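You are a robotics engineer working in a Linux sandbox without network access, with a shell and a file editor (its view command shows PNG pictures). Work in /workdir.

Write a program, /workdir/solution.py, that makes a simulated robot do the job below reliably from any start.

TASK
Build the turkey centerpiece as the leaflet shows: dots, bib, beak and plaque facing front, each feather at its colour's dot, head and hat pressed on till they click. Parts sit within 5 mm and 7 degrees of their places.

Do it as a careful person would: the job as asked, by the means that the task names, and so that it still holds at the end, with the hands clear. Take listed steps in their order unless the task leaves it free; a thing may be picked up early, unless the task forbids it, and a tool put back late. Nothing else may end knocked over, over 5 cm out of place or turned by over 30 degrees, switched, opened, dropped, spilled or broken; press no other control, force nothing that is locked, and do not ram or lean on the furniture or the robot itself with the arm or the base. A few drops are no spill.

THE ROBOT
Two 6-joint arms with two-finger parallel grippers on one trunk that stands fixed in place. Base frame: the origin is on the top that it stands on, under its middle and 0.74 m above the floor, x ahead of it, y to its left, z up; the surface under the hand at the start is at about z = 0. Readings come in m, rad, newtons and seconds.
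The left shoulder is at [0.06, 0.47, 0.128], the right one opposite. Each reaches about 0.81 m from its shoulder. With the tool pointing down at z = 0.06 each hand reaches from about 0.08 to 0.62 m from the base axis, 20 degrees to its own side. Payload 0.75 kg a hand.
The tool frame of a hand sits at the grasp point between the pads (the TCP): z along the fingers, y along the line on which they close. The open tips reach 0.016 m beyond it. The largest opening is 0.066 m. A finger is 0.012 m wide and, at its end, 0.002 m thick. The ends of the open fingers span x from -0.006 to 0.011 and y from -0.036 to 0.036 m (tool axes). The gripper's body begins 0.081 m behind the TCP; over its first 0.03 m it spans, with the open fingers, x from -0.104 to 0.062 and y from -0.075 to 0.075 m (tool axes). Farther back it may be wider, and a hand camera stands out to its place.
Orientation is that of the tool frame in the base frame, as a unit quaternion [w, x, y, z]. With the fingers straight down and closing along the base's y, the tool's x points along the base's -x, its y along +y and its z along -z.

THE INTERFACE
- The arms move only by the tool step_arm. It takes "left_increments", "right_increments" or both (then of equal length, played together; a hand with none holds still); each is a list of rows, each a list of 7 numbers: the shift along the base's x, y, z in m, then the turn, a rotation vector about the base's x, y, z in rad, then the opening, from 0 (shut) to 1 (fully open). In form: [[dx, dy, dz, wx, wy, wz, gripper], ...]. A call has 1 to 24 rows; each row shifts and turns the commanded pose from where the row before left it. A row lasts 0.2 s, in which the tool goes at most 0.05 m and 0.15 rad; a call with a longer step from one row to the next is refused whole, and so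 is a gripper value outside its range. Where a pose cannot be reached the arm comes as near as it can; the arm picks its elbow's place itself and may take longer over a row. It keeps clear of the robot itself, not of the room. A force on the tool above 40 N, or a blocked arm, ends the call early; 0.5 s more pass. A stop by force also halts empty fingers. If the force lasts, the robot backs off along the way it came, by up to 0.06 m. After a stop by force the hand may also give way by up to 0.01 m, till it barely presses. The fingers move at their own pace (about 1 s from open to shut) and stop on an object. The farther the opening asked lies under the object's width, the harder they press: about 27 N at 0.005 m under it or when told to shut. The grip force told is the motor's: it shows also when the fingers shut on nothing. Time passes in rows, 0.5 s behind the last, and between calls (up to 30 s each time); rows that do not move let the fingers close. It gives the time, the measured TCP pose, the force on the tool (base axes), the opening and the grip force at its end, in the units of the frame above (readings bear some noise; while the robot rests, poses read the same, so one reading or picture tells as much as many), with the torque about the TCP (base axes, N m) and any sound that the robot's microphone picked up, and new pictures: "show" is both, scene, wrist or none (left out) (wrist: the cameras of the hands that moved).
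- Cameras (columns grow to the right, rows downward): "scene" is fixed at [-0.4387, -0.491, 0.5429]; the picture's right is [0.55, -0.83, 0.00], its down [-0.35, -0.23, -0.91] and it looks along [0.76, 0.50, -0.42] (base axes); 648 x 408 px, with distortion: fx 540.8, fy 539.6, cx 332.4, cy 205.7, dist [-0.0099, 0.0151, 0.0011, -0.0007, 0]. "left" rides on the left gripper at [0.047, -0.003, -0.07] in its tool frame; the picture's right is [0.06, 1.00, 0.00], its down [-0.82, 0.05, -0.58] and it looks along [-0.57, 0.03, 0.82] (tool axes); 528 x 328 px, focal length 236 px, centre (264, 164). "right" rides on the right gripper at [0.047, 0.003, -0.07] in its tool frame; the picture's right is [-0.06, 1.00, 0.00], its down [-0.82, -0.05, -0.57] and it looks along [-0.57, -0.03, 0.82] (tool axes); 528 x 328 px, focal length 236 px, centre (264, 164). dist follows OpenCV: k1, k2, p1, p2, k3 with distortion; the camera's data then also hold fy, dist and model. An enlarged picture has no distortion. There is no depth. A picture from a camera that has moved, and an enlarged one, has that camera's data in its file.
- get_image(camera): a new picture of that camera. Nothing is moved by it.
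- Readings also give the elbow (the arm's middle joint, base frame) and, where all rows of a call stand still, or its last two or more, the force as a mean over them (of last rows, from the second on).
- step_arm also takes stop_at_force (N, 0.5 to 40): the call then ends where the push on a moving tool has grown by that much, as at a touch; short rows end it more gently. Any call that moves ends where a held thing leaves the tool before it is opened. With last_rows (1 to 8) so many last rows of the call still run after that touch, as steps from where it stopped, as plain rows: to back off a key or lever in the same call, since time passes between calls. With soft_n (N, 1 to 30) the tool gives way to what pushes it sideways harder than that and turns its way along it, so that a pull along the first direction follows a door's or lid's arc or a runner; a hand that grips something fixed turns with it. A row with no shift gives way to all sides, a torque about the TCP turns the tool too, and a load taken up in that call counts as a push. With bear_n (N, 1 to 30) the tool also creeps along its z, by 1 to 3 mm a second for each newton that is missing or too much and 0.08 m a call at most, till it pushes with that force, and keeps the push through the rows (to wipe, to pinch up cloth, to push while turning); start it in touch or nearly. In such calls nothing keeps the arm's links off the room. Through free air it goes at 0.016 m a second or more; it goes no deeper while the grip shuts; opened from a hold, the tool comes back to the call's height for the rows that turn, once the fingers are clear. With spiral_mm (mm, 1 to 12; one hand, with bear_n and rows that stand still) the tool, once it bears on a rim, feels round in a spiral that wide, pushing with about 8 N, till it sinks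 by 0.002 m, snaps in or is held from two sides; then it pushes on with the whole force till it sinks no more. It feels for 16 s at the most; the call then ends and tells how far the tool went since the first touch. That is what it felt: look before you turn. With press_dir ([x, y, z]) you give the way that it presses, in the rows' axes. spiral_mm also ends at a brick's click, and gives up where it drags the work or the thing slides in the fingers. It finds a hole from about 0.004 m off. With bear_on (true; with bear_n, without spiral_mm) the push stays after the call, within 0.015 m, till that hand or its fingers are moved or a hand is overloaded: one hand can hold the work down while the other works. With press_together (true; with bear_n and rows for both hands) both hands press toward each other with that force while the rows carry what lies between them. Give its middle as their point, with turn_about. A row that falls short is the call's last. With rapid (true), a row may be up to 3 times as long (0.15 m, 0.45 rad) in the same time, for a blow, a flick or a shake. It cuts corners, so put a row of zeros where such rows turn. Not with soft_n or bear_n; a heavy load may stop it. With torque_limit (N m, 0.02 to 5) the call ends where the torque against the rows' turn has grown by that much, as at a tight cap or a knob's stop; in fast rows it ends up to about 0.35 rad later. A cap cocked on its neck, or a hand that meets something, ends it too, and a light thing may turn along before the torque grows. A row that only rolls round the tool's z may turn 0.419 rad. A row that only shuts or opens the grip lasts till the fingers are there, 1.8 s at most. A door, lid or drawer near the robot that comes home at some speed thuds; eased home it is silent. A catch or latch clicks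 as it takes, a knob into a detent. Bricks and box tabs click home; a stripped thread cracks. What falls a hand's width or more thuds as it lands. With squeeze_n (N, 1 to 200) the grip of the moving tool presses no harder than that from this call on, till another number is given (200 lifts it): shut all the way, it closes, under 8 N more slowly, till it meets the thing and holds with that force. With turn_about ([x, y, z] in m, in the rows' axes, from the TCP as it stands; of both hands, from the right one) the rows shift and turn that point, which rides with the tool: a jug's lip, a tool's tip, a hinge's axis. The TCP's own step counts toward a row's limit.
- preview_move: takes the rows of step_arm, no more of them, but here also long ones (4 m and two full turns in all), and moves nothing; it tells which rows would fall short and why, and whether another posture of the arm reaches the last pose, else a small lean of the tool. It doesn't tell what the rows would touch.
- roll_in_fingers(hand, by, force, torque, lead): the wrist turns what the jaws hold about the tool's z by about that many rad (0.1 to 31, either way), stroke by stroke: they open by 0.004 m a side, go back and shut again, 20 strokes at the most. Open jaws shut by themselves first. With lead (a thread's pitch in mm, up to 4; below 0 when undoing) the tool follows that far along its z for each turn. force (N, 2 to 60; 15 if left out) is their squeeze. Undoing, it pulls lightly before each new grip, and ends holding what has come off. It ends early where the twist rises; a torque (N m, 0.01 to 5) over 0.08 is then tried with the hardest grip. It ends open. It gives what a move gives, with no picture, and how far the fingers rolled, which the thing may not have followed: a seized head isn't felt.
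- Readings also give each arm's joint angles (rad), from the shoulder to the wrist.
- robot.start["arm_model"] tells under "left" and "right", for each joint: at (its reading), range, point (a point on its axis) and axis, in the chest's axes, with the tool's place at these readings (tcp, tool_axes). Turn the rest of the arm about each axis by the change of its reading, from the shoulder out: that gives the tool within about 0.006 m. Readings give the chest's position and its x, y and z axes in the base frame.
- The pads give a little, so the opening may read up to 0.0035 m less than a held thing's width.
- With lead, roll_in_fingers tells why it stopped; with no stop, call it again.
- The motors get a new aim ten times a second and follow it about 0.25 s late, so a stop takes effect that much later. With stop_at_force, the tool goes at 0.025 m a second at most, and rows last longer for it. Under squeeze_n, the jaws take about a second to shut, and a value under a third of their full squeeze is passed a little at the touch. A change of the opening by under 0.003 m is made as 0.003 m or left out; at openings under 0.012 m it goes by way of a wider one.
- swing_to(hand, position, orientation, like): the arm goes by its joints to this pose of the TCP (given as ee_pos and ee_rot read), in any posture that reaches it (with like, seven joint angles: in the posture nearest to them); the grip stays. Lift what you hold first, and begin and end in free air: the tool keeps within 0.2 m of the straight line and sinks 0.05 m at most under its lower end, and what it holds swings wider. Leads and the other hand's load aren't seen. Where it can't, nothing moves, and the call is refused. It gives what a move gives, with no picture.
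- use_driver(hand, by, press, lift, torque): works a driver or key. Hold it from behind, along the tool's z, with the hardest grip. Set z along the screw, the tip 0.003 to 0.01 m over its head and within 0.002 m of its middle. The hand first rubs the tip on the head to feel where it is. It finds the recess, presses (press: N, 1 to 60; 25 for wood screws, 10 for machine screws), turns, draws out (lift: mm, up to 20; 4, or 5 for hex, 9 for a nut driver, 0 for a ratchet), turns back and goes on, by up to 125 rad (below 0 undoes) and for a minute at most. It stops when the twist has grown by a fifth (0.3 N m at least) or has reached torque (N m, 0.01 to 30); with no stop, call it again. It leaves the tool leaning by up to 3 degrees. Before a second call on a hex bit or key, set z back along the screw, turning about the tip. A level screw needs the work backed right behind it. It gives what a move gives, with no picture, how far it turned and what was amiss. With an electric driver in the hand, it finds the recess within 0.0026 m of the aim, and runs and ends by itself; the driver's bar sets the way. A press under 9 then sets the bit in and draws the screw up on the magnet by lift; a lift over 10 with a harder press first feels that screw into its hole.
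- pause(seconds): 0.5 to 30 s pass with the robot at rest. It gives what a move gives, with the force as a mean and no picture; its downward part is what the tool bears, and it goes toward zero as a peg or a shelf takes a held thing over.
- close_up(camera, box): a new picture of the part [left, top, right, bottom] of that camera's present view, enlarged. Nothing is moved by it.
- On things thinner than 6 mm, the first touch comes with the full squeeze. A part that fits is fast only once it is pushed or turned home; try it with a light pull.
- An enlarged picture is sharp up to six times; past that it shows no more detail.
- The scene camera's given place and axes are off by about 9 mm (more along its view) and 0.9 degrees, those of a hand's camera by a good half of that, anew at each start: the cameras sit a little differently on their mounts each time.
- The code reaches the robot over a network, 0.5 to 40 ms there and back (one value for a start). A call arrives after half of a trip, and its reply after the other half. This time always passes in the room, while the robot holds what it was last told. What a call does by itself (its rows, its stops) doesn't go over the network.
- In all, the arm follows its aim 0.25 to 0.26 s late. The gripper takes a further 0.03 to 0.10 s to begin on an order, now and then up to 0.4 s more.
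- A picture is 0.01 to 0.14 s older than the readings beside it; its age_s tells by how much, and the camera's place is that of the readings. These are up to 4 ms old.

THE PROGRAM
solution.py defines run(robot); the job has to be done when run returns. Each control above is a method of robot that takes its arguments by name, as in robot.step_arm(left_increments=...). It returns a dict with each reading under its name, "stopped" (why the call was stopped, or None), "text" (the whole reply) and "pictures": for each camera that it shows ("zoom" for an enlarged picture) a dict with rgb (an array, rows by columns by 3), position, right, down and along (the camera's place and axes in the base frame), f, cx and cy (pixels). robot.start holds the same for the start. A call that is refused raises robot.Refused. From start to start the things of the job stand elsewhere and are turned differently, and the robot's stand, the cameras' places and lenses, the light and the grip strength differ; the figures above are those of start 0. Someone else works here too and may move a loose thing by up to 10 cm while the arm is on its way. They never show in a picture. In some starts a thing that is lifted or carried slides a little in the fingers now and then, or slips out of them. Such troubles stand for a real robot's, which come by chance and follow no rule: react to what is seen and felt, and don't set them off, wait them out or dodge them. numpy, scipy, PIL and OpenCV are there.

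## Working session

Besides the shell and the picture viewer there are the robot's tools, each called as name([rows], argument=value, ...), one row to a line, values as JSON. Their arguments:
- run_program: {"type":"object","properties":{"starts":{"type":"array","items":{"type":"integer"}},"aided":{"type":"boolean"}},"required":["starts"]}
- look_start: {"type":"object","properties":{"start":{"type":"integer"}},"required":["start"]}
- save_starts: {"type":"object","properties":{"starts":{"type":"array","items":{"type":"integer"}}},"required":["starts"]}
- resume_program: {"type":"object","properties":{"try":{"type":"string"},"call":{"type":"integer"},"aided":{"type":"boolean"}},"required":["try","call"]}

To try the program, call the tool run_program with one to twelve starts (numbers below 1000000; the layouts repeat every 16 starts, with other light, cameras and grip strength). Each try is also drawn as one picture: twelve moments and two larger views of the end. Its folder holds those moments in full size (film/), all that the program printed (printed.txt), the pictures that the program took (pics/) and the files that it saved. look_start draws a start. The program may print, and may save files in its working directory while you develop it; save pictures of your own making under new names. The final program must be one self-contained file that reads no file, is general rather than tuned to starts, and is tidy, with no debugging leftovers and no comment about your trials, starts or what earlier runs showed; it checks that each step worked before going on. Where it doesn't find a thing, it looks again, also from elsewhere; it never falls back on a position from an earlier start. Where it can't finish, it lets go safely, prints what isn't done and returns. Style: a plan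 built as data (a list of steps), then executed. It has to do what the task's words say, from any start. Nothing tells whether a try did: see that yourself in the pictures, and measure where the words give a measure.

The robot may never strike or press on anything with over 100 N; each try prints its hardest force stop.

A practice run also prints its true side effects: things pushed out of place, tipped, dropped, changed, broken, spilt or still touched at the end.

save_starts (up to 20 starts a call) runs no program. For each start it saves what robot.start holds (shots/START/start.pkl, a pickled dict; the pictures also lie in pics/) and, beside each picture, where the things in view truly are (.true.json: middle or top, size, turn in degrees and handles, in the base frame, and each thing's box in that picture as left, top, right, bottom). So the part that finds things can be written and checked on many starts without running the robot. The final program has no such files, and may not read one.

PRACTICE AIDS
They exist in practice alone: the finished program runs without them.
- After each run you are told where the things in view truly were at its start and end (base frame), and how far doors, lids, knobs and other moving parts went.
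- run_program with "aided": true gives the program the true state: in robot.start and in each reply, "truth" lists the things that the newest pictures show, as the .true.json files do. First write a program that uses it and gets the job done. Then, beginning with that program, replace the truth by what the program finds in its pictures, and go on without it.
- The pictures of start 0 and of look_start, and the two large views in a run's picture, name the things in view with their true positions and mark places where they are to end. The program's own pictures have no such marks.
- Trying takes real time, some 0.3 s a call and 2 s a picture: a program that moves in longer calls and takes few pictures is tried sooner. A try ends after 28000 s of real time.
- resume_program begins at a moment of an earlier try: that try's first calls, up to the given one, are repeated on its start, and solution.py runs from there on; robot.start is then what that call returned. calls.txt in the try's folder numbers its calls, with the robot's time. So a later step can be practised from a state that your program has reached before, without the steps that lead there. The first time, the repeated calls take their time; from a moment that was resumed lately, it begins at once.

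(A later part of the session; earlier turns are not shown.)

View /workdir/pics/scenes0.png

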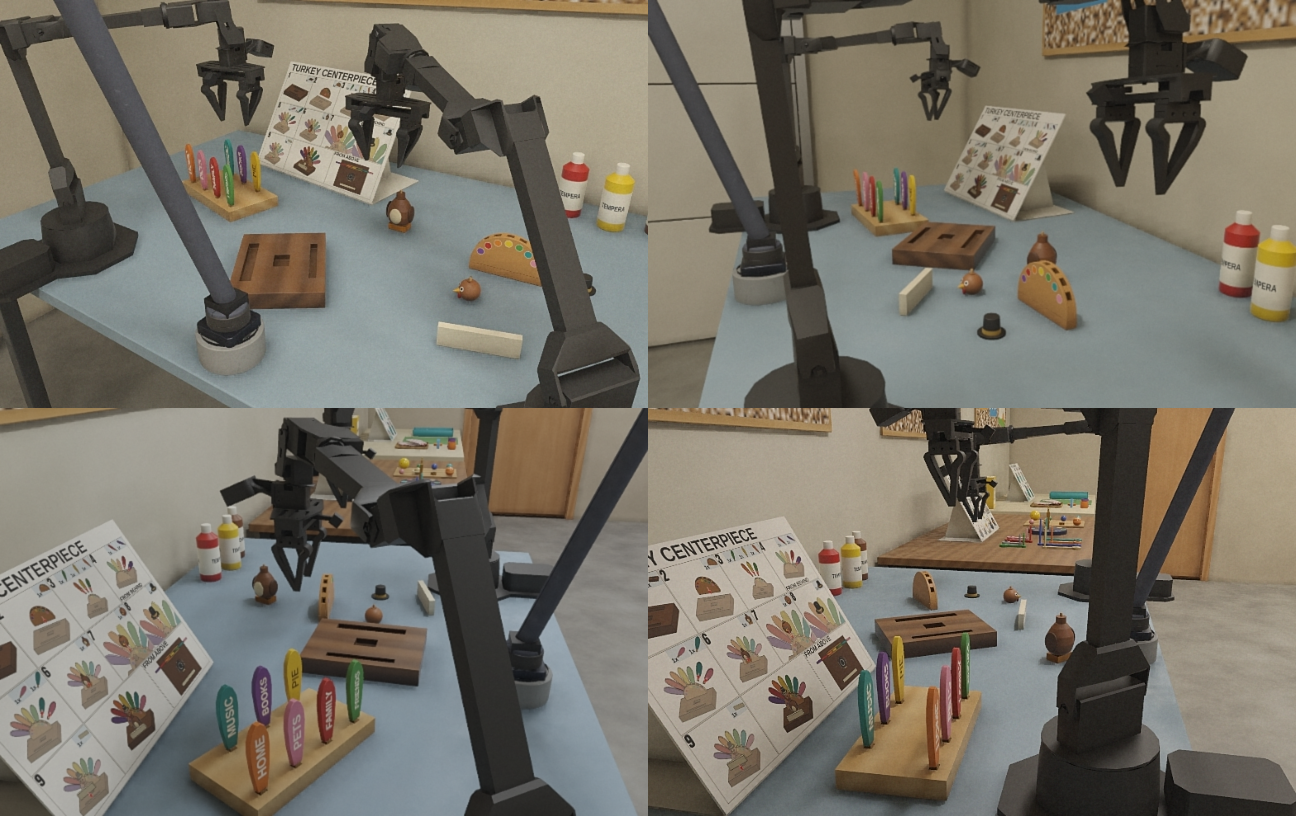

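View /workdir/pics/scenes1.png

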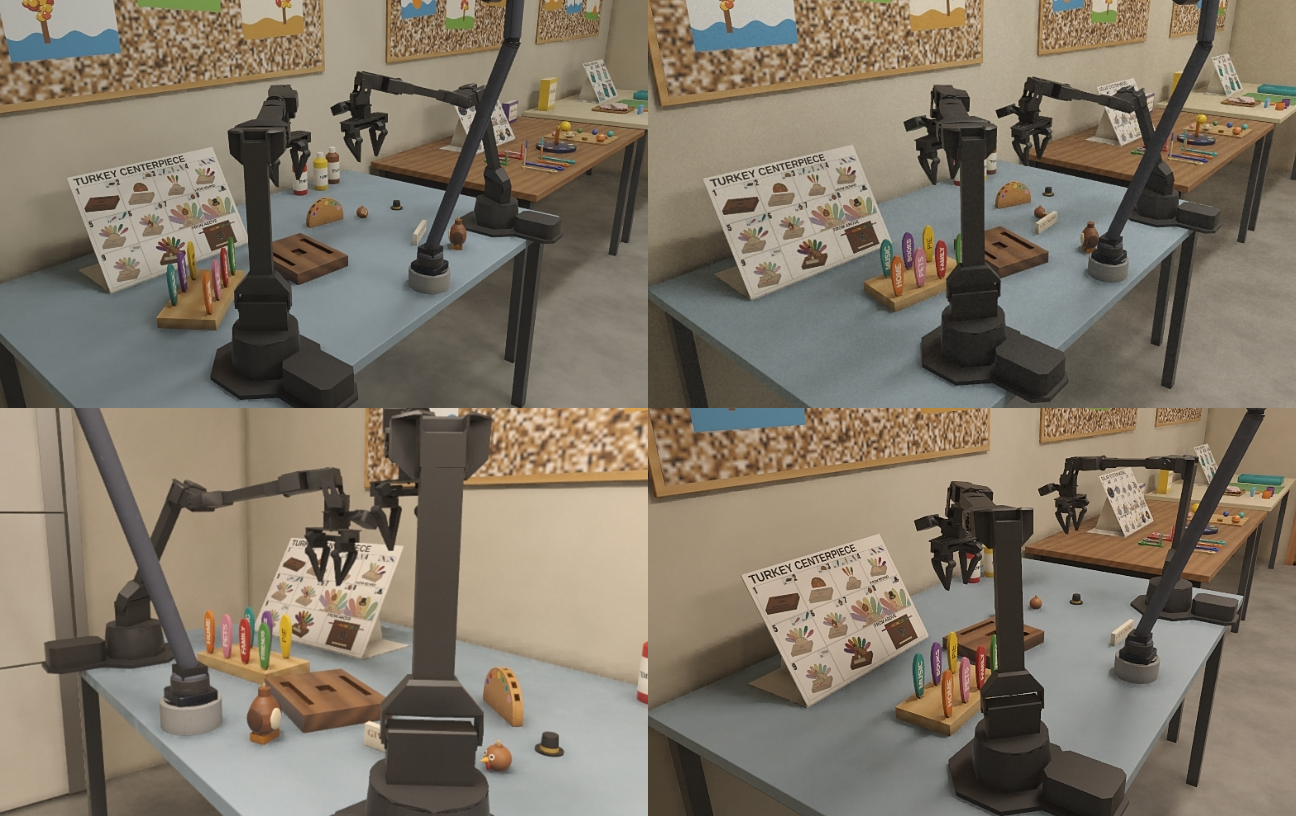

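View /workdir/pics/scenes2.png

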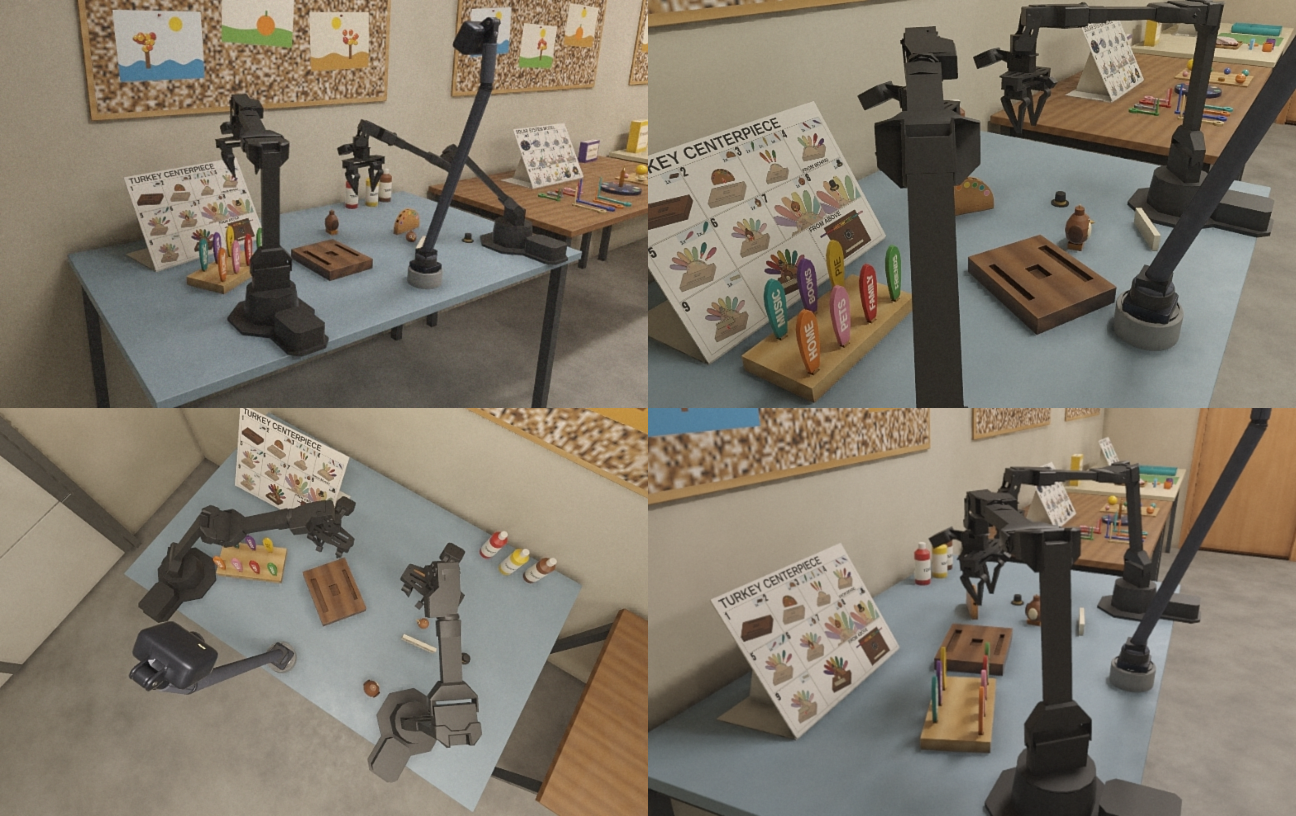

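View /workdir/pics/scenes3.png

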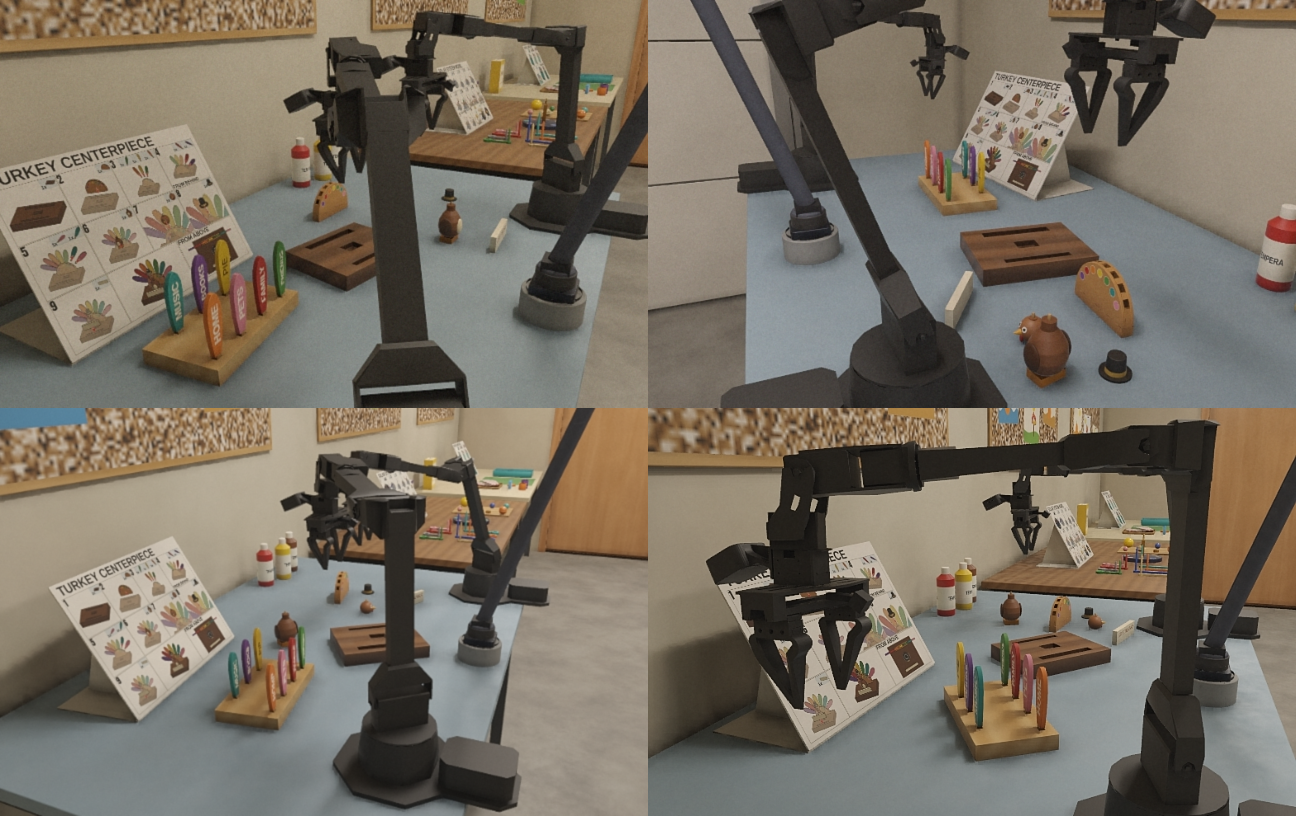

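```bash
cd /workdir; cat > solution.py <<'E'
import numpy as np
def run(robot):
    s=robot.start
    tr={t['name']:t for t in s['truth']} if isinstance(s.get('truth'),list) else s.get('truth')
    print(type(s.get('truth')), s.get('truth'))
    print([m for m in dir(robot) if not m.startswith('__')])
    for box in [[250,55,430,210],[250,55,340,135],[320,55,430,135],[250,125,340,210],[320,125,430,210],[460,225,550,290],[440,265,495,305],[220,225,335,315],[375,180,425,240],[430,310,530,365],[175,130,285,230]]:
        r=robot.close_up(camera='scene',box=box)
        print({k:(v if k!='rgb' else v.shape) for k,v in r['pictures']['zoom'].items()})
    print(r['text'])
    for box in [[110,175,400,328],[130,175,260,260],[240,185,390,270],[115,240,260,328],[240,245,400,328]]:
        r=robot.close_up(camera='left',box=box)
        print({k:(v if k!='rgb' else v.shape) for k,v in r['pictures']['zoom'].items()})
    for box in [[280,140,350,210],[70,30,130,90]]:
        r=robot.close_up(camera='right',box=box)
        print({k:(v if k!='rgb' else v.shape) for k,v in r['pictures']['zoom'].items()})
E
```

```text
(no output)
```

run_program(starts=[0], aided=true)

```text
start 0: the program ran to its end; ended at 0 s after 18 calls; force stops 0; side effects: none; picture: runs/002_start0/film.png
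truly, at the start (base frame, m): turkey plinth middle [0.206, 0.073, 0.016], turned 35.0 degrees; tail fan middle [0.428, -0.274, 0.041], turned -85.0 degrees; purple feather middle [0.451, 0.388, 0.066], turned -106.0 degrees; red feather middle [0.356, 0.384, 0.066], turned -106.0 degrees; orange feather middle [0.391, 0.503, 0.066], turned -106.0 degrees; yellow feather middle [0.434, 0.329, 0.066], turned -106.0 degrees; green feather middle [0.339, 0.324, 0.066], turned -106.0 degrees; teal feather middle [0.469, 0.448, 0.066], turned -106.0 degrees; pink feather middle [0.373, 0.443, 0.066], turned -106.0 degrees; turkey body middle [0.488, -0.025, 0.045], turned -89.0 degrees; thanks plaque middle [0.203, -0.305, 0.018], turned 108.0 degrees; turkey head middle [0.321, -0.241, 0.021], turned -143.0 degrees; pilgrim hat middle [0.455, -0.403, 0.014], turned 169.0 degrees; feather holder middle [0.408, 0.401, 0.013], turned -106.0 degrees; turkey leaflet middle [0.682, 0.276, 0.133], turned -99.0 degrees
truly, at the end (base frame, m): turkey plinth middle [0.206, 0.073, 0.016], turned 35.0 degrees; tail fan middle [0.428, -0.274, 0.041], turned -85.0 degrees; purple feather middle [0.451, 0.388, 0.066], turned -106.0 degrees; red feather middle [0.356, 0.384, 0.066], turned -106.0 degrees; orange feather middle [0.391, 0.503, 0.066], turned -106.0 degrees; yellow feather middle [0.434, 0.329, 0.066], turned -106.0 degrees; green feather middle [0.339, 0.324, 0.066], turned -106.0 degrees; teal feather middle [0.469, 0.448, 0.066], turned -106.0 degrees; pink feather middle [0.373, 0.443, 0.066], turned -106.0 degrees; turkey body middle [0.488, -0.025, 0.045], turned -89.0 degrees; thanks plaque middle [0.203, -0.305, 0.018], turned 108.0 degrees; turkey head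 middle [0.321, -0.241, 0.021], turned -143.0 degrees; pilgrim hat middle [0.455, -0.403, 0.014], turned 169.0 degrees; feather holder middle [0.408, 0.401, 0.013], turned -106.0 degrees; turkey leaflet middle [0.682, 0.276, 0.133], turned -99.0 degrees
53 , -0.2337, -0.906 ]), 'along': array([ 0.7554,  0.5001, -0.4233]), 'f': 3691.0, 'cx': -137.8, 'cy': 176.1, 'age_s': 0.122, 'rgb': (411, 648, 3)}
{'position': array([-0.4387, -0.491 ,  0.5429]), 'right': array([ 0.552 , -0.8338,  0.    ]), 'down': array([-0.353 , -0.2337, -0.906 ]), 'along': array([ 0.7554,  0.5001, -0.4233]), 'f': 3494.0, 'cx': -631.0, 'cy': -648.3, 'age_s': 0.142, 'rgb': (411, 648, 3)}
{'position': array([-0.4387, -0.491 ,  0.5429]), 'right': array([ 0.552 , -0.8338,  0.    ]), 'down': array([-0.353 , -0.2337, -0.906 ]), 'along': array([ 0.7554,  0.5001, -0.4233]), 'f': 2214.0, 'cx': 743.3, 'cy': 310.9, 'age_s': 0.129, 'rgb': (411, 648, 3)}
4.09 times; it has an f, cx and cy of its own
{'position': array([0.2748, 0.2653, 0.3197]), 'right': array([-0.0571,  0.9983,  0.0125]), 'down': array([0.8255, 0.0402, 0.5629]), 'along': array([ 0.5614,  0.0424, -0.8264]), 'f': 428.8, 'cx': 280.4, 'cy': 29.4, 'age_s': 0.108, 'rgb': (328, 528, 3)}
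{'position': array([0.2749, 0.2653, 0.3197]), 'right': array([-0.0571,  0.9983,  0.0125]), 'down': array([0.8254, 0.0401, 0.563 ]), 'along': array([ 0.5615,  0.0425, -0.8264]), 'f': 908.7, 'cx': 530.3, 'cy': -42.4, 'age_s': 0.128, 'rgb': (328, 528, 3)}
{'position': array([0.2749, 0.2653, 0.3197]), 'right': array([-0.0571,  0.9983,  0.0126]), 'down': array([0.8254, 0.0401, 0.563 ]), 'along': array([ 0.5616,  0.0426, -0.8263]), 'f': 828.9, 'cx': 84.5, 'cy': -59.5, 'age_s': 0.114, 'rgb': (328, 528, 3)}
{'position': array([0.2749, 0.2653, 0.3197]), 'right': array([-0.0571,  0.9983,  0.0127]), 'down': array([0.8254, 0.0401, 0.5631]), 'along': array([ 0.5616,  0.0427, -0.8263]), 'f': 857.5, 'cx': 542.6, 'cy': -269.2, 'age_s': 0.134, 'rgb': (328, 528, 3)}
{'position': array([0.2749, 0.2653, 0.3197]), 'right': array([-0.0571,  0.9983,  0.0127]), 'down': array([0.8254, 0.0401, 0.5631]), 'along': array([ 0.5616,  0.0427, -0.8263]), 'f': 777.1, 'cx': 79.2, 'cy': -213.2, 'age_s': 0.111, 'rgb': (328, 528, 3)}
{'position': array([ 0.3003, -0.0508,  0.2877]), 'right': array([ 0.0498,  0.9985, -0.0211]), 'down': array([ 0.825 , -0.0292,  0.5644]), 'along': array([ 0.563 , -0.0455, -0.8252]), 'f': 1103.5, 'cx': 25.0, 'cy': 112.5, 'age_s': 0.131, 'rgb': (328, 528, 3)}
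{'position': array([ 0.3003, -0.0508,  0.2877]), 'right': array([ 0.0498,  0.9985, -0.0211]), 'down': array([ 0.8249, -0.0292,  0.5644]), 'along': array([ 0.563 , -0.0456, -0.8252]), 'f': 1287.4, 'cx': 1160.5, 'cy': 732.5, 'age_s': 0.128, 'rgb': (328, 528, 3)}
```

```bash
cd /workdir; ls -R runs/002_start0; cut -c1-1500 runs/002_start0/printed.txt | head -5; cat runs/002_start0/calls.txt | head -5
```

```text
runs/002_start0:
calls.txt
film
film.png
pics
printed.txt
solution.py

runs/002_start0/film:
00_0s.png
01_0s.png
02_0s.png
03_0s.png
04_0s.png
05_0s.png
06_0s.png
07_0s.png
08_0s.png
09_0s.png
10_0s.png
11_0s.png

runs/002_start0/pics:
000_left.json
000_left.png
000_right.json
000_right.png
000_scene.json
000_scene.png
001_zoom.json
001_zoom.png
002_zoom.json
002_zoom.png
003_zoom.json
003_zoom.png
004_zoom.json
004_zoom.png
005_zoom.json
005_zoom.png
006_zoom.json
006_zoom.png
007_zoom.json
007_zoom.png
008_zoom.json
008_zoom.png
009_zoom.json
009_zoom.png
010_zoom.json
010_zoom.png
011_zoom.json
011_zoom.png
012_zoom.json
012_zoom.png
013_zoom.json
013_zoom.png
014_zoom.json
014_zoom.png
015_zoom.json
015_zoom.png
016_zoom.json
016_zoom.png
017_zoom.json
017_zoom.png
018_zoom.json
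018_zoom.png
<class 'list'> [{'name': 'turkey plinth', 'centre': [0.206, 0.073, 0.016], 'size': [0.21, 0.164, 0.032], 'yaw': 35.0, 'tilt': 0, 'foot_top_z': [0.0, 0.032]}, {'name': 'tail fan', 'centre': [0.428, -0.274, 0.041], 'size': [0.132, 0.019, 0.082], 'yaw': -85.0, 'tilt': 0, 'foot_top_z': [0.0, 0.082]}, {'name': 'purple feather', 'centre': [0.451, 0.388, 0.066], 'size': [0.032, 0.008, 0.119], 'yaw': -106.0, 'tilt': 0, 'foot_top_z': [0.006, 0.125]}, {'name': 'red feather', 'centre': [0.356, 0.384, 0.066], 'size': [0.032, 0.008, 0.119], 'yaw': -106.0, 'tilt': 0, 'foot_top_z': [0.006, 0.125]}, {'name': 'orange feather', 'centre': [0.391, 0.503, 0.066], 'size': [0.032, 0.008, 0.119], 'yaw': -106.0, 'tilt': 0, 'foot_top_z': [0.006, 0.125]}, {'name': 'yellow feather', 'centre': [0.434, 0.329, 0.066], 'size': [0.032, 0.008, 0.119], 'yaw': -106.0, 'tilt': 0, 'foot_top_z': [0.006, 0.125]}, {'name': 'green feather', 'centre': [0.339, 0.324, 0.066], 'size': [0.032, 0.008, 0.119], 'yaw': -106.0, 'tilt': 0, 'foot_top_z': [0.006, 0.125]}, {'name': 'teal feather', 'centre': [0.469, 0.448, 0.066], 'size': [0.032, 0.008, 0.119], 'yaw': -106.0, 'tilt': 0, 'foot_top_z': [0.006, 0.125]}, {'name': 'pink feather', 'centre': [0.373, 0.443, 0.066], 'size': [0.032, 0.008, 0.119], 'yaw': -106.0, 'tilt': 0, 'foot_top_z': [0.006, 0.125]}, {'name': 'turkey body', 'centre': [0.488, -0.025, 0.045], 'size': [0.056, 0.05, 0.091], 'yaw': -89.0, 'tilt': 0, 'foot_top_z': [0.0, 0.091]}, {'name': 'thanks plaque', 'centr
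['Refused', '_answer', '_n', 'start']
{'position': array([-0.4387, -0.491 ,  0.5429]), 'right': array([ 0.552 , -0.8338,  0.    ]), 'down': array([-0.353 , -0.2337, -0.906 ]), 'along': array([ 0.7554,  0.5001, -0.4233]), 'f': 1426.6, 'cx': 303.7, 'cy': 399.1, 'age_s': 0.143, 'rgb': (411, 648, 3)}
{'position': array([-0.4387, -0.491 ,  0.5429]), 'right': array([ 0.552 , -0.8338,  0.    ]), 'down': array([-0.353 , -0.2337, -0.906 ]), 'along': array([ 0.7554,  0.5001, -0.4233]), 'f': 2763.5, 'cx': 515.3, 'cy': 772.9, 'age_s': 0.129, 'rgb': (411, 648, 3)}
{'position': array([-0.4387, -0.491 ,  0.5429]), 'right': array([ 0.552 , -0.8338,  0.    ]), 'down': array([-0.353 , -0.2337, -0.906 ]), 'along': array([ 0.7554,  0.5001, -0.4233]), 'f': 2760.7, 'cx': 105.9, 'cy': 772.5, 'age_s': 0.126, 'rgb': (411, 648, 3)}
1 0.0 s close_up
2 0.1 s close_up
3 0.1 s close_up
4 0.1 s close_up
5 0.1 s close_up
```

View /workdir/runs/002_start0/film.png

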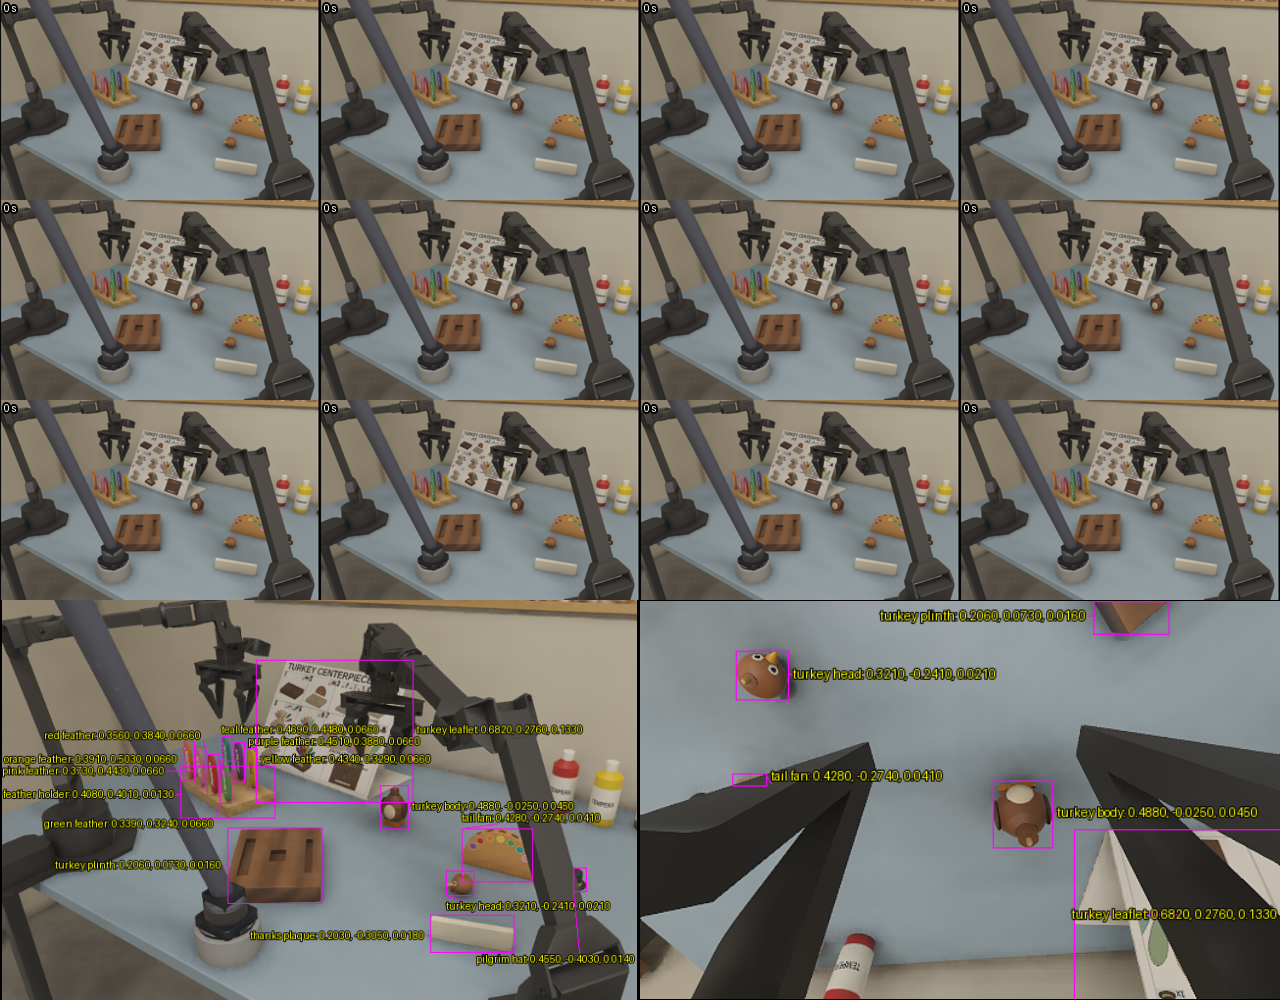

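```bash
cd /workdir; cat > mont.py <<'E'
import sys
from PIL import Image, ImageDraw
def mont(files,out,cols=2,rot=False,scale=1.0,label=True):
    ims=[Image.open(f).convert('RGB') for f in files]
    if rot: ims=[i.rotate(180) for i in ims]
    if scale!=1: ims=[i.resize((int(i.width*scale),int(i.height*scale)),Image.LANCZOS) for i in ims]
    w=max(i.width for i in ims);h=max(i.height for i in ims)
    rows=(len(ims)+cols-1)//cols
    M=Image.new('RGB',(w*cols,h*rows))
    for k,i in enumerate(ims):
        if label: ImageDraw.Draw(i).text((3,3),files[k].split('/')[-1],fill=(255,255,0))
        M.paste(i,((k%cols)*w,(k//cols)*h))
    M.save(out)
if __name__=='__main__':
    import argparse
    a=argparse.ArgumentParser();a.add_argument('out');a.add_argument('files',nargs='+');a.add_argument('-c',type=int,default=2);a.add_argument('-r',action='store_true');a.add_argument('-s',type=float,default=1)
    a=a.parse_args();mont(a.files,a.out,a.c,a.r,a.s)
E
P=runs/002_start0/pics
python3 mont.py pics/m1.png $P/00[2-5]_zoom.png
python3 mont.py pics/m2.png $P/00[6-9]_zoom.png $P/01[01]_zoom.png
python3 mont.py pics/m3.png -r $P/01[3-8]_zoom.png
```

```text
(no output)
```

View /workdir/pics/m2.png

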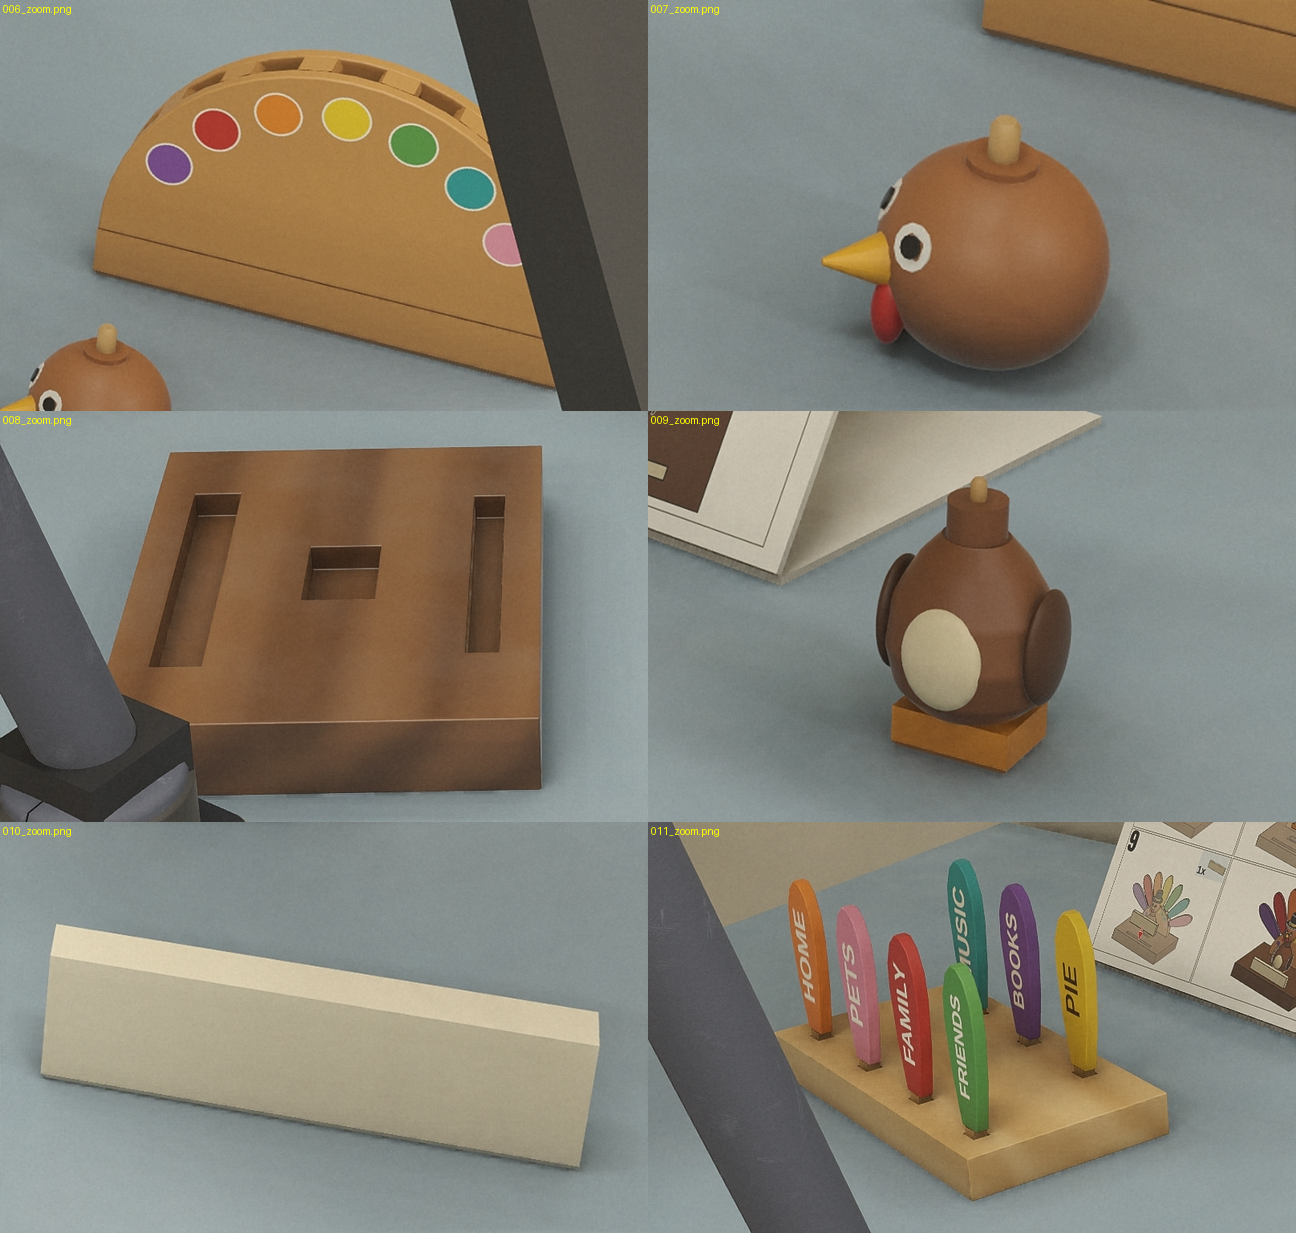

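View /workdir/pics/m3.png

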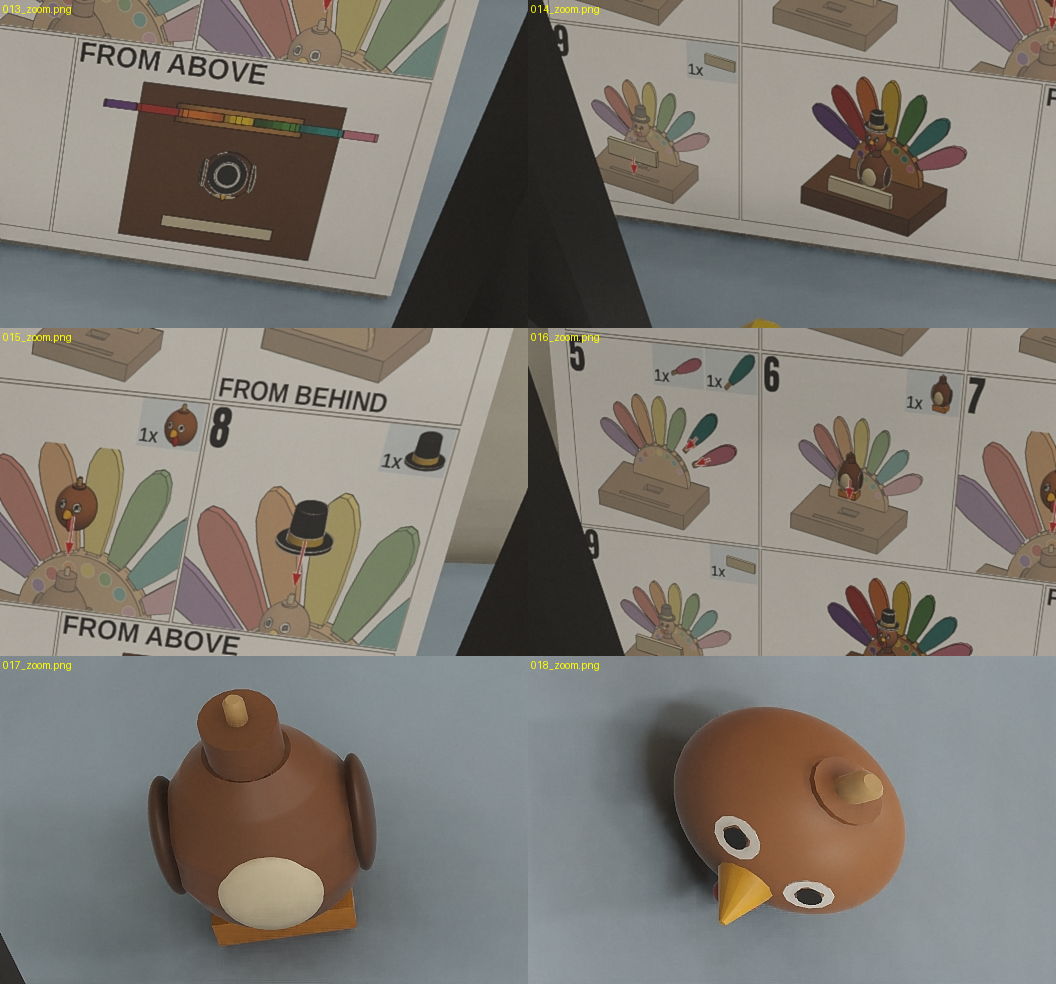

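```bash
cd /workdir; cat > solution.py <<'E'
import numpy as np
def run(robot):
    for box in [[90,120,280,305],[95,140,195,205],[150,125,250,190],[110,180,210,245],[165,160,265,225],[130,225,230,290],[180,200,280,265]]:
        r=robot.close_up(camera='scene',box=box)
E
```

```text
(no output)
```

run_program(starts=[7], aided=true)

```text
start 7: the program ran to its end; ended at 0 s after 7 calls; force stops 0; side effects: none; picture: runs/003_start7/film.png
truly, at the start (base frame, m): turkey plinth middle [0.359, 0.048, 0.016], turned 80.0 degrees; tail fan middle [0.485, -0.281, 0.041], turned -57.0 degrees; purple feather middle [0.326, 0.332, 0.066], turned -87.0 degrees; red feather middle [0.238, 0.296, 0.066], turned -87.0 degrees; orange feather middle [0.231, 0.419, 0.066], turned -87.0 degrees; yellow feather middle [0.329, 0.27, 0.066], turned -87.0 degrees; green feather middle [0.241, 0.234, 0.066], turned -87.0 degrees; teal feather middle [0.322, 0.394, 0.066], turned -87.0 degrees; pink feather middle [0.234, 0.357, 0.066], turned -87.0 degrees; thanks plaque middle [0.097, -0.174, 0.018], turned -94.0 degrees; turkey head middle [0.395, -0.252, 0.021], turned -8.0 degrees; pilgrim hat middle [0.313, -0.361, 0.014], turned -98.0 degrees; feather holder middle [0.281, 0.329, 0.013], turned -87.0 degrees; turkey leaflet middle [0.62, 0.316, 0.133], turned -88.0 degrees; yellow tempera bottle middle [0.685, -0.45, 0.071], turned 0.0 degrees; brown tempera bottle middle [0.705, -0.54, 0.071], turned 0.0 degrees
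truly, at the end (base frame, m): turkey plinth middle [0.359, 0.048, 0.016], turned 80.0 degrees; tail fan middle [0.485, -0.281, 0.041], turned -57.0 degrees; purple feather middle [0.326, 0.332, 0.066], turned -87.0 degrees; red feather middle [0.238, 0.296, 0.066], turned -87.0 degrees; orange feather middle [0.231, 0.419, 0.066], turned -87.0 degrees; yellow feather middle [0.329, 0.27, 0.066], turned -87.0 degrees; green feather middle [0.241, 0.234, 0.066], turned -87.0 degrees; teal feather middle [0.322, 0.394, 0.066], turned -87.0 degrees; pink feather middle [0.234, 0.357, 0.066], turned -87.0 degrees; thanks plaque middle [0.097, -0.174, 0.018], turned -94.0 degrees; turkey head middle [0.395, -0.252, 0.021], turned -8.0 degrees; pilgrim hat middle [0.313, -0.361, 0.014], turned -98.0 degrees; feather holder middle [0.281, 0.329, 0.013], turned -87.0 degrees; turkey leaflet middle [0.62, 0.316, 0.133], turned -88.0 degrees; yellow tempera bottle middle [0.685, -0.45, 0.071], turned 0.0 degrees; brown tempera bottle middle [0.705, -0.54, 0.071], turned 0.0 degrees
```

```bash
cd /workdir; P=runs/003_start7/pics
python3 mont.py pics/m1.png $P/00[2-7]_zoom.png
```

```text
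(no output)
```

View /workdir/pics/m1.png

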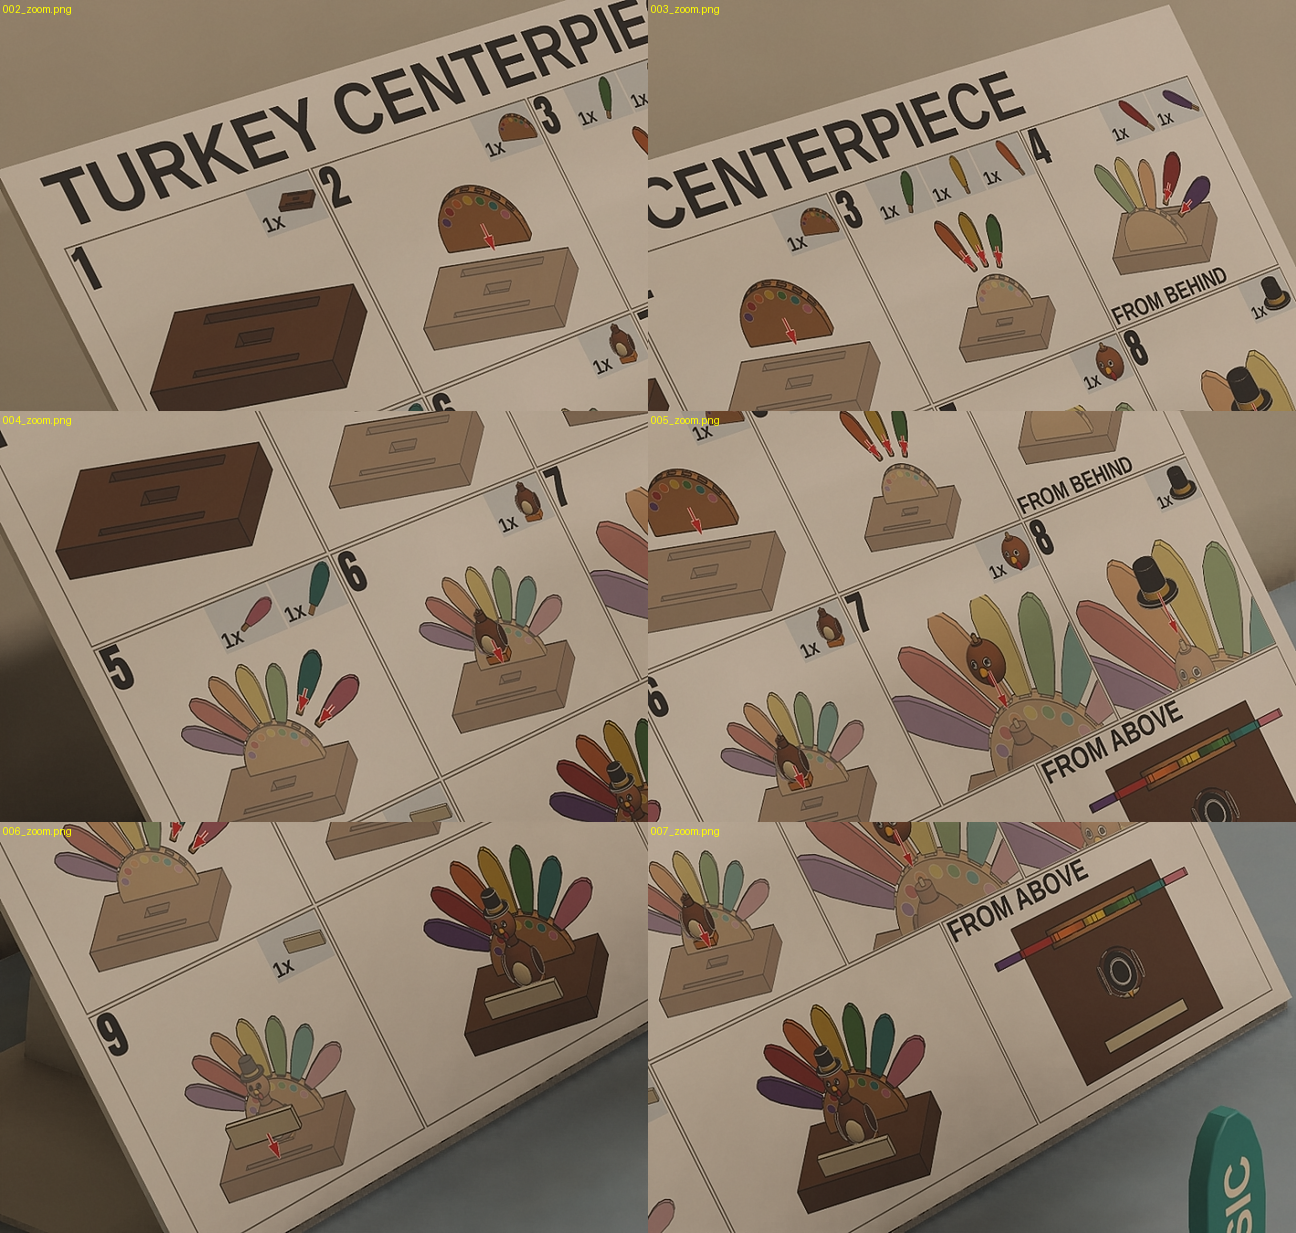

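```bash
mkdir -p /workdir/dev; cd /workdir
cat > dev/kin0.py <<'E'
import numpy as np, pickle
from scipy.spatial.transform import Rotation as Rot
def Rv(v): return Rot.from_rotvec(np.asarray(v,float)).as_matrix()
def rv(R): return Rot.from_matrix(R).as_rotvec()
def Rx(a): return Rv([a,0,0])
def Ry(a): return Rv([0,a,0])
def Rz(a): return Rv([0,0,a])
def qR(q): return Rot.from_quat([q[1],q[2],q[3],q[0]]).as_matrix()
def Rq(R):
    x,y,z,w=Rot.from_matrix(R).as_quat(); return [float(w),float(x),float(y),float(z)]
def T(R=np.eye(3),p=(0,0,0)):
    M=np.eye(4);M[:3,:3]=R;M[:3,3]=p;return M
def inv(M): return T(M[:3,:3].T,-M[:3,:3].T@M[:3,3])
DOWN=np.diag([-1.,1,-1])
SH={'left':np.array([.06,.47,.128]),'right':np.array([.06,-.47,.128])}
SG={'left':-1,'right':1}
LU=np.hypot(.3,.05955);AU=np.arctan2(.05955,.3);LF=.3;LT=.1997
def fk(h,q):
    s=SG[h];R=Rz(s*q[0]);p=SH[h]+R@Ry(q[1]+AU)@[0,0,LU]
    R=R@Ry(q[1]+q[3]);p=p+R@[0,0,LF]
    R=R@Rz(s*q[4])@Ry(q[5])@Rz(s*q[6])
    return T(R,p+R@[0,0,LT])
def ik(h,M):
    s=SG[h];w=M[:3,3]-LT*M[:3,2]-SH[h];az=np.arctan2(w[1],w[0]);r=np.hypot(w[0],w[1]);d=np.linalg.norm(w)
    c=(d*d-LU*LU-LF*LF)/(2*LU*LF)
    if abs(c)>1: return []
    e=np.arccos(c);a=np.arctan2(r,w[2])-np.arctan2(LF*np.sin(e),LU+LF*np.cos(e))
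    q1=a-AU;q3=e+AU;W=(Rz(az)@Ry(q1+q3)).T@M[:3,:3];out=[]
    for k in(1,-1):
        b=k*np.arccos(np.clip(W[2,2],-1,1));a=np.arctan2(k*W[1,2],k*W[0,2]);g=np.arctan2(k*W[2,1],-k*W[2,0])
        out.append(np.array([s*az,q1,0,q3,s*a,b,s*g]))
    return out
class Dev:
    def __init__(s,robot):
        s.r=robot;s.log=[];s.last=robot.start;s.rec('start',{},robot.start)
        s.cmd={h:s.pose(h) for h in SH};s.grip={h:1.0 for h in SH}
    def rec(s,n,a,r):
        d={k:v for k,v in r.items() if k not in('pictures',)}
        d['pictures']={c:{k:v for k,v in p.items() if k!='rgb'} for c,p in r.get('pictures',{}).items()}
        d['cmd']={h:m.copy() for h,m in getattr(s,'cmd',{}).items()}
        s.log.append((n,a,d))
    def call(s,n,**a):
        r=getattr(s.r,n)(**a);s.rec(n,a,r)
        if 'left_ee_pos' in r: s.last=r
        return r
    def save(s): pickle.dump(s.log,open('log.pkl','wb'))
    def pose(s,h): return T(qR(s.last[h+'_ee_rot']),s.last[h+'_ee_pos'])
    def q(s,h): return np.array(s.last[h+'_joint angles'])
    def go(s,h,M,g=None,v=.03,w=.1,hold=0,**kw):
        if g is not None: s.grip[h]=g
        C=s.cmd[h];d=M[:3,3]-C[:3,3];a=rv(M[:3,:3]@C[:3,:3].T)
        n=max(1,int(np.ceil(max(np.linalg.norm(d)/v,np.linalg.norm(a)/w))))
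        rows=[[*map(float,d/n),*map(float,a/n),s.grip[h]]]*n+[[0,0,0,0,0,0,s.grip[h]]]*hold
        s.cmd[h]=M.copy()
        for i in range(0,len(rows),24):
            r=s.call('step_arm',**{h+'_increments':rows[i:i+24]},**kw)
            if r['stopped']: print('STOP',r['stopped']);break
        return r
    def err(s,h,M=None):
        M=s.cmd[h] if M is None else M;P=s.pose(h)
        return np.round((P[:3,3]-M[:3,3])*1000,1),np.round(np.degrees(rv(P[:3,:3]@M[:3,:3].T)),2)
    def truth(s): return {t['name']:t for t in s.last['truth']}
def look(cam,target,up):
    """tool pose that puts the hand camera at cam looking at target, tool +x roughly along up"""
    z=np.array(target,float)-cam;z/=np.linalg.norm(z);y=np.cross(z,up);y/=np.linalg.norm(y);x=np.cross(y,z)
    R=np.c_[x,y,z]@Ry(np.radians(35));return T(R,np.array(cam)-R@[.047,0,-.07])
E
python3 - <<'E'
import sys;sys.path.insert(0,'dev')
from kin0 import *
np.set_printoptions(precision=4,suppress=True)
for s in range(0,16,3):
    st=pickle.load(open(f'shots/{s}/start.pkl','rb'))
    for h in SH:
        q=st[h+'_joint angles'];M=fk(h,q);P=T(qR(st[h+'_ee_rot']),st[h+'_ee_pos'])
        c=st['pictures'][h];C=inv(P)@T(np.c_[c['right'],c['down'],c['along']],c['position'])
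        print(h,(M-P)[:3,3],rv(M[:3,:3]@P[:3,:3].T),ik(h,P)[0]-q, C[:3,3],rv(C[:3,:3]),c['f'])
E
```

```text
left [-0.0003 -0.0001  0.0001] [ 0.0004  0.0002 -0.    ] [-0.0009  0.0003  0.     -0.      0.0002 -0.0006 -0.0009] [ 0.0469 -0.003  -0.0697] [-0.49   -0.4621  1.4579] 235.5
right [-0.0005  0.0002  0.0001] [0.0011 0.0016 0.0035] [-0.0003  0.0007  0.     -0.0009 -0.0019  0.0002  0.0027] [ 0.0479  0.0022 -0.0702] [-0.4691 -0.4971  1.5726] 235.5
left [-0.0002  0.0001  0.0002] [ 0.0003 -0.0004 -0.0016] [-0.0006  0.0006  0.      0.      0.0006 -0.0006  0.0011] [ 0.0472 -0.0028 -0.0698] [-0.4909 -0.462   1.458 ] 235.5
right [-0.0003 -0.0003 -0.0002] [ 0.      0.0024 -0.0008] [ 0.0009 -0.0006  0.     -0.0001 -0.     -0.0017  0.0001] [ 0.0481  0.0023 -0.07  ] [-0.4674 -0.4972  1.5739] 235.5
left [-0.0006 -0.0002 -0.0007] [-0.0002  0.0033 -0.0014] [-0.0001 -0.0002  0.     -0.0019 -0.0028  0.0004  0.0008] [ 0.0467 -0.0029 -0.0699] [-0.4881 -0.4616  1.4616] 235.5
right [ 0.0001 -0.0003 -0.0002] [-0.0013  0.0016 -0.0002] [ 0.0009 -0.0007  0.      0.0002 -0.0004 -0.0015  0.0007] [ 0.0483  0.0029 -0.0703] [-0.4683 -0.4973  1.5762] 235.5
left [0.0005 0.0002 0.0002] [-0.001   0.0007 -0.0014] [ 0.0016 -0.0003  0.      0.0011 -0.0011 -0.0004  0.0028] [ 0.0475 -0.0024 -0.0697] [-0.4896 -0.4605  1.4623] 235.5
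right [-0.0001  0.0001  0.0001] [-0.0007  0.0003 -0.001 ] [-0.0005 -0.0004  0.      0.0009  0.0003 -0.0011 -0.0016] [ 0.0464  0.0026 -0.0701] [-0.4678 -0.4976  1.5759] 235.5
left [-0.0001  0.0002 -0.0006] [0.0008 0.0026 0.001 ] [ 0.0007 -0.0004  0.     -0.0013 -0.0017 -0.0004 -0.0008] [ 0.047  -0.0028 -0.07  ] [-0.4904 -0.4611  1.4556] 235.5
right [ 0.0004  0.0003 -0.0001] [ 0.0012  0.0006 -0.001 ] [ 0.001  -0.0013  0.      0.0014 -0.0012  0.0004 -0.0002] [ 0.0477  0.0026 -0.0703] [-0.4704 -0.4974  1.573 ] 235.5
left [0.0001 0.     0.0004] [-0.0004  0.0002 -0.0011] [ 0.0002 -0.0003  0.      0.0019 -0.0003 -0.0018  0.0013] [ 0.0477 -0.0026 -0.0696] [-0.4884 -0.4622  1.4609] 235.5
right [-0.0001  0.0001 -0.0002] [ 0.0003  0.0019 -0.0001] [ 0.0001 -0.001   0.      0.0006 -0.0009 -0.0013  0.0001] [ 0.0462  0.0026 -0.0703] [-0.4685 -0.4963  1.577 ] 235.5
```

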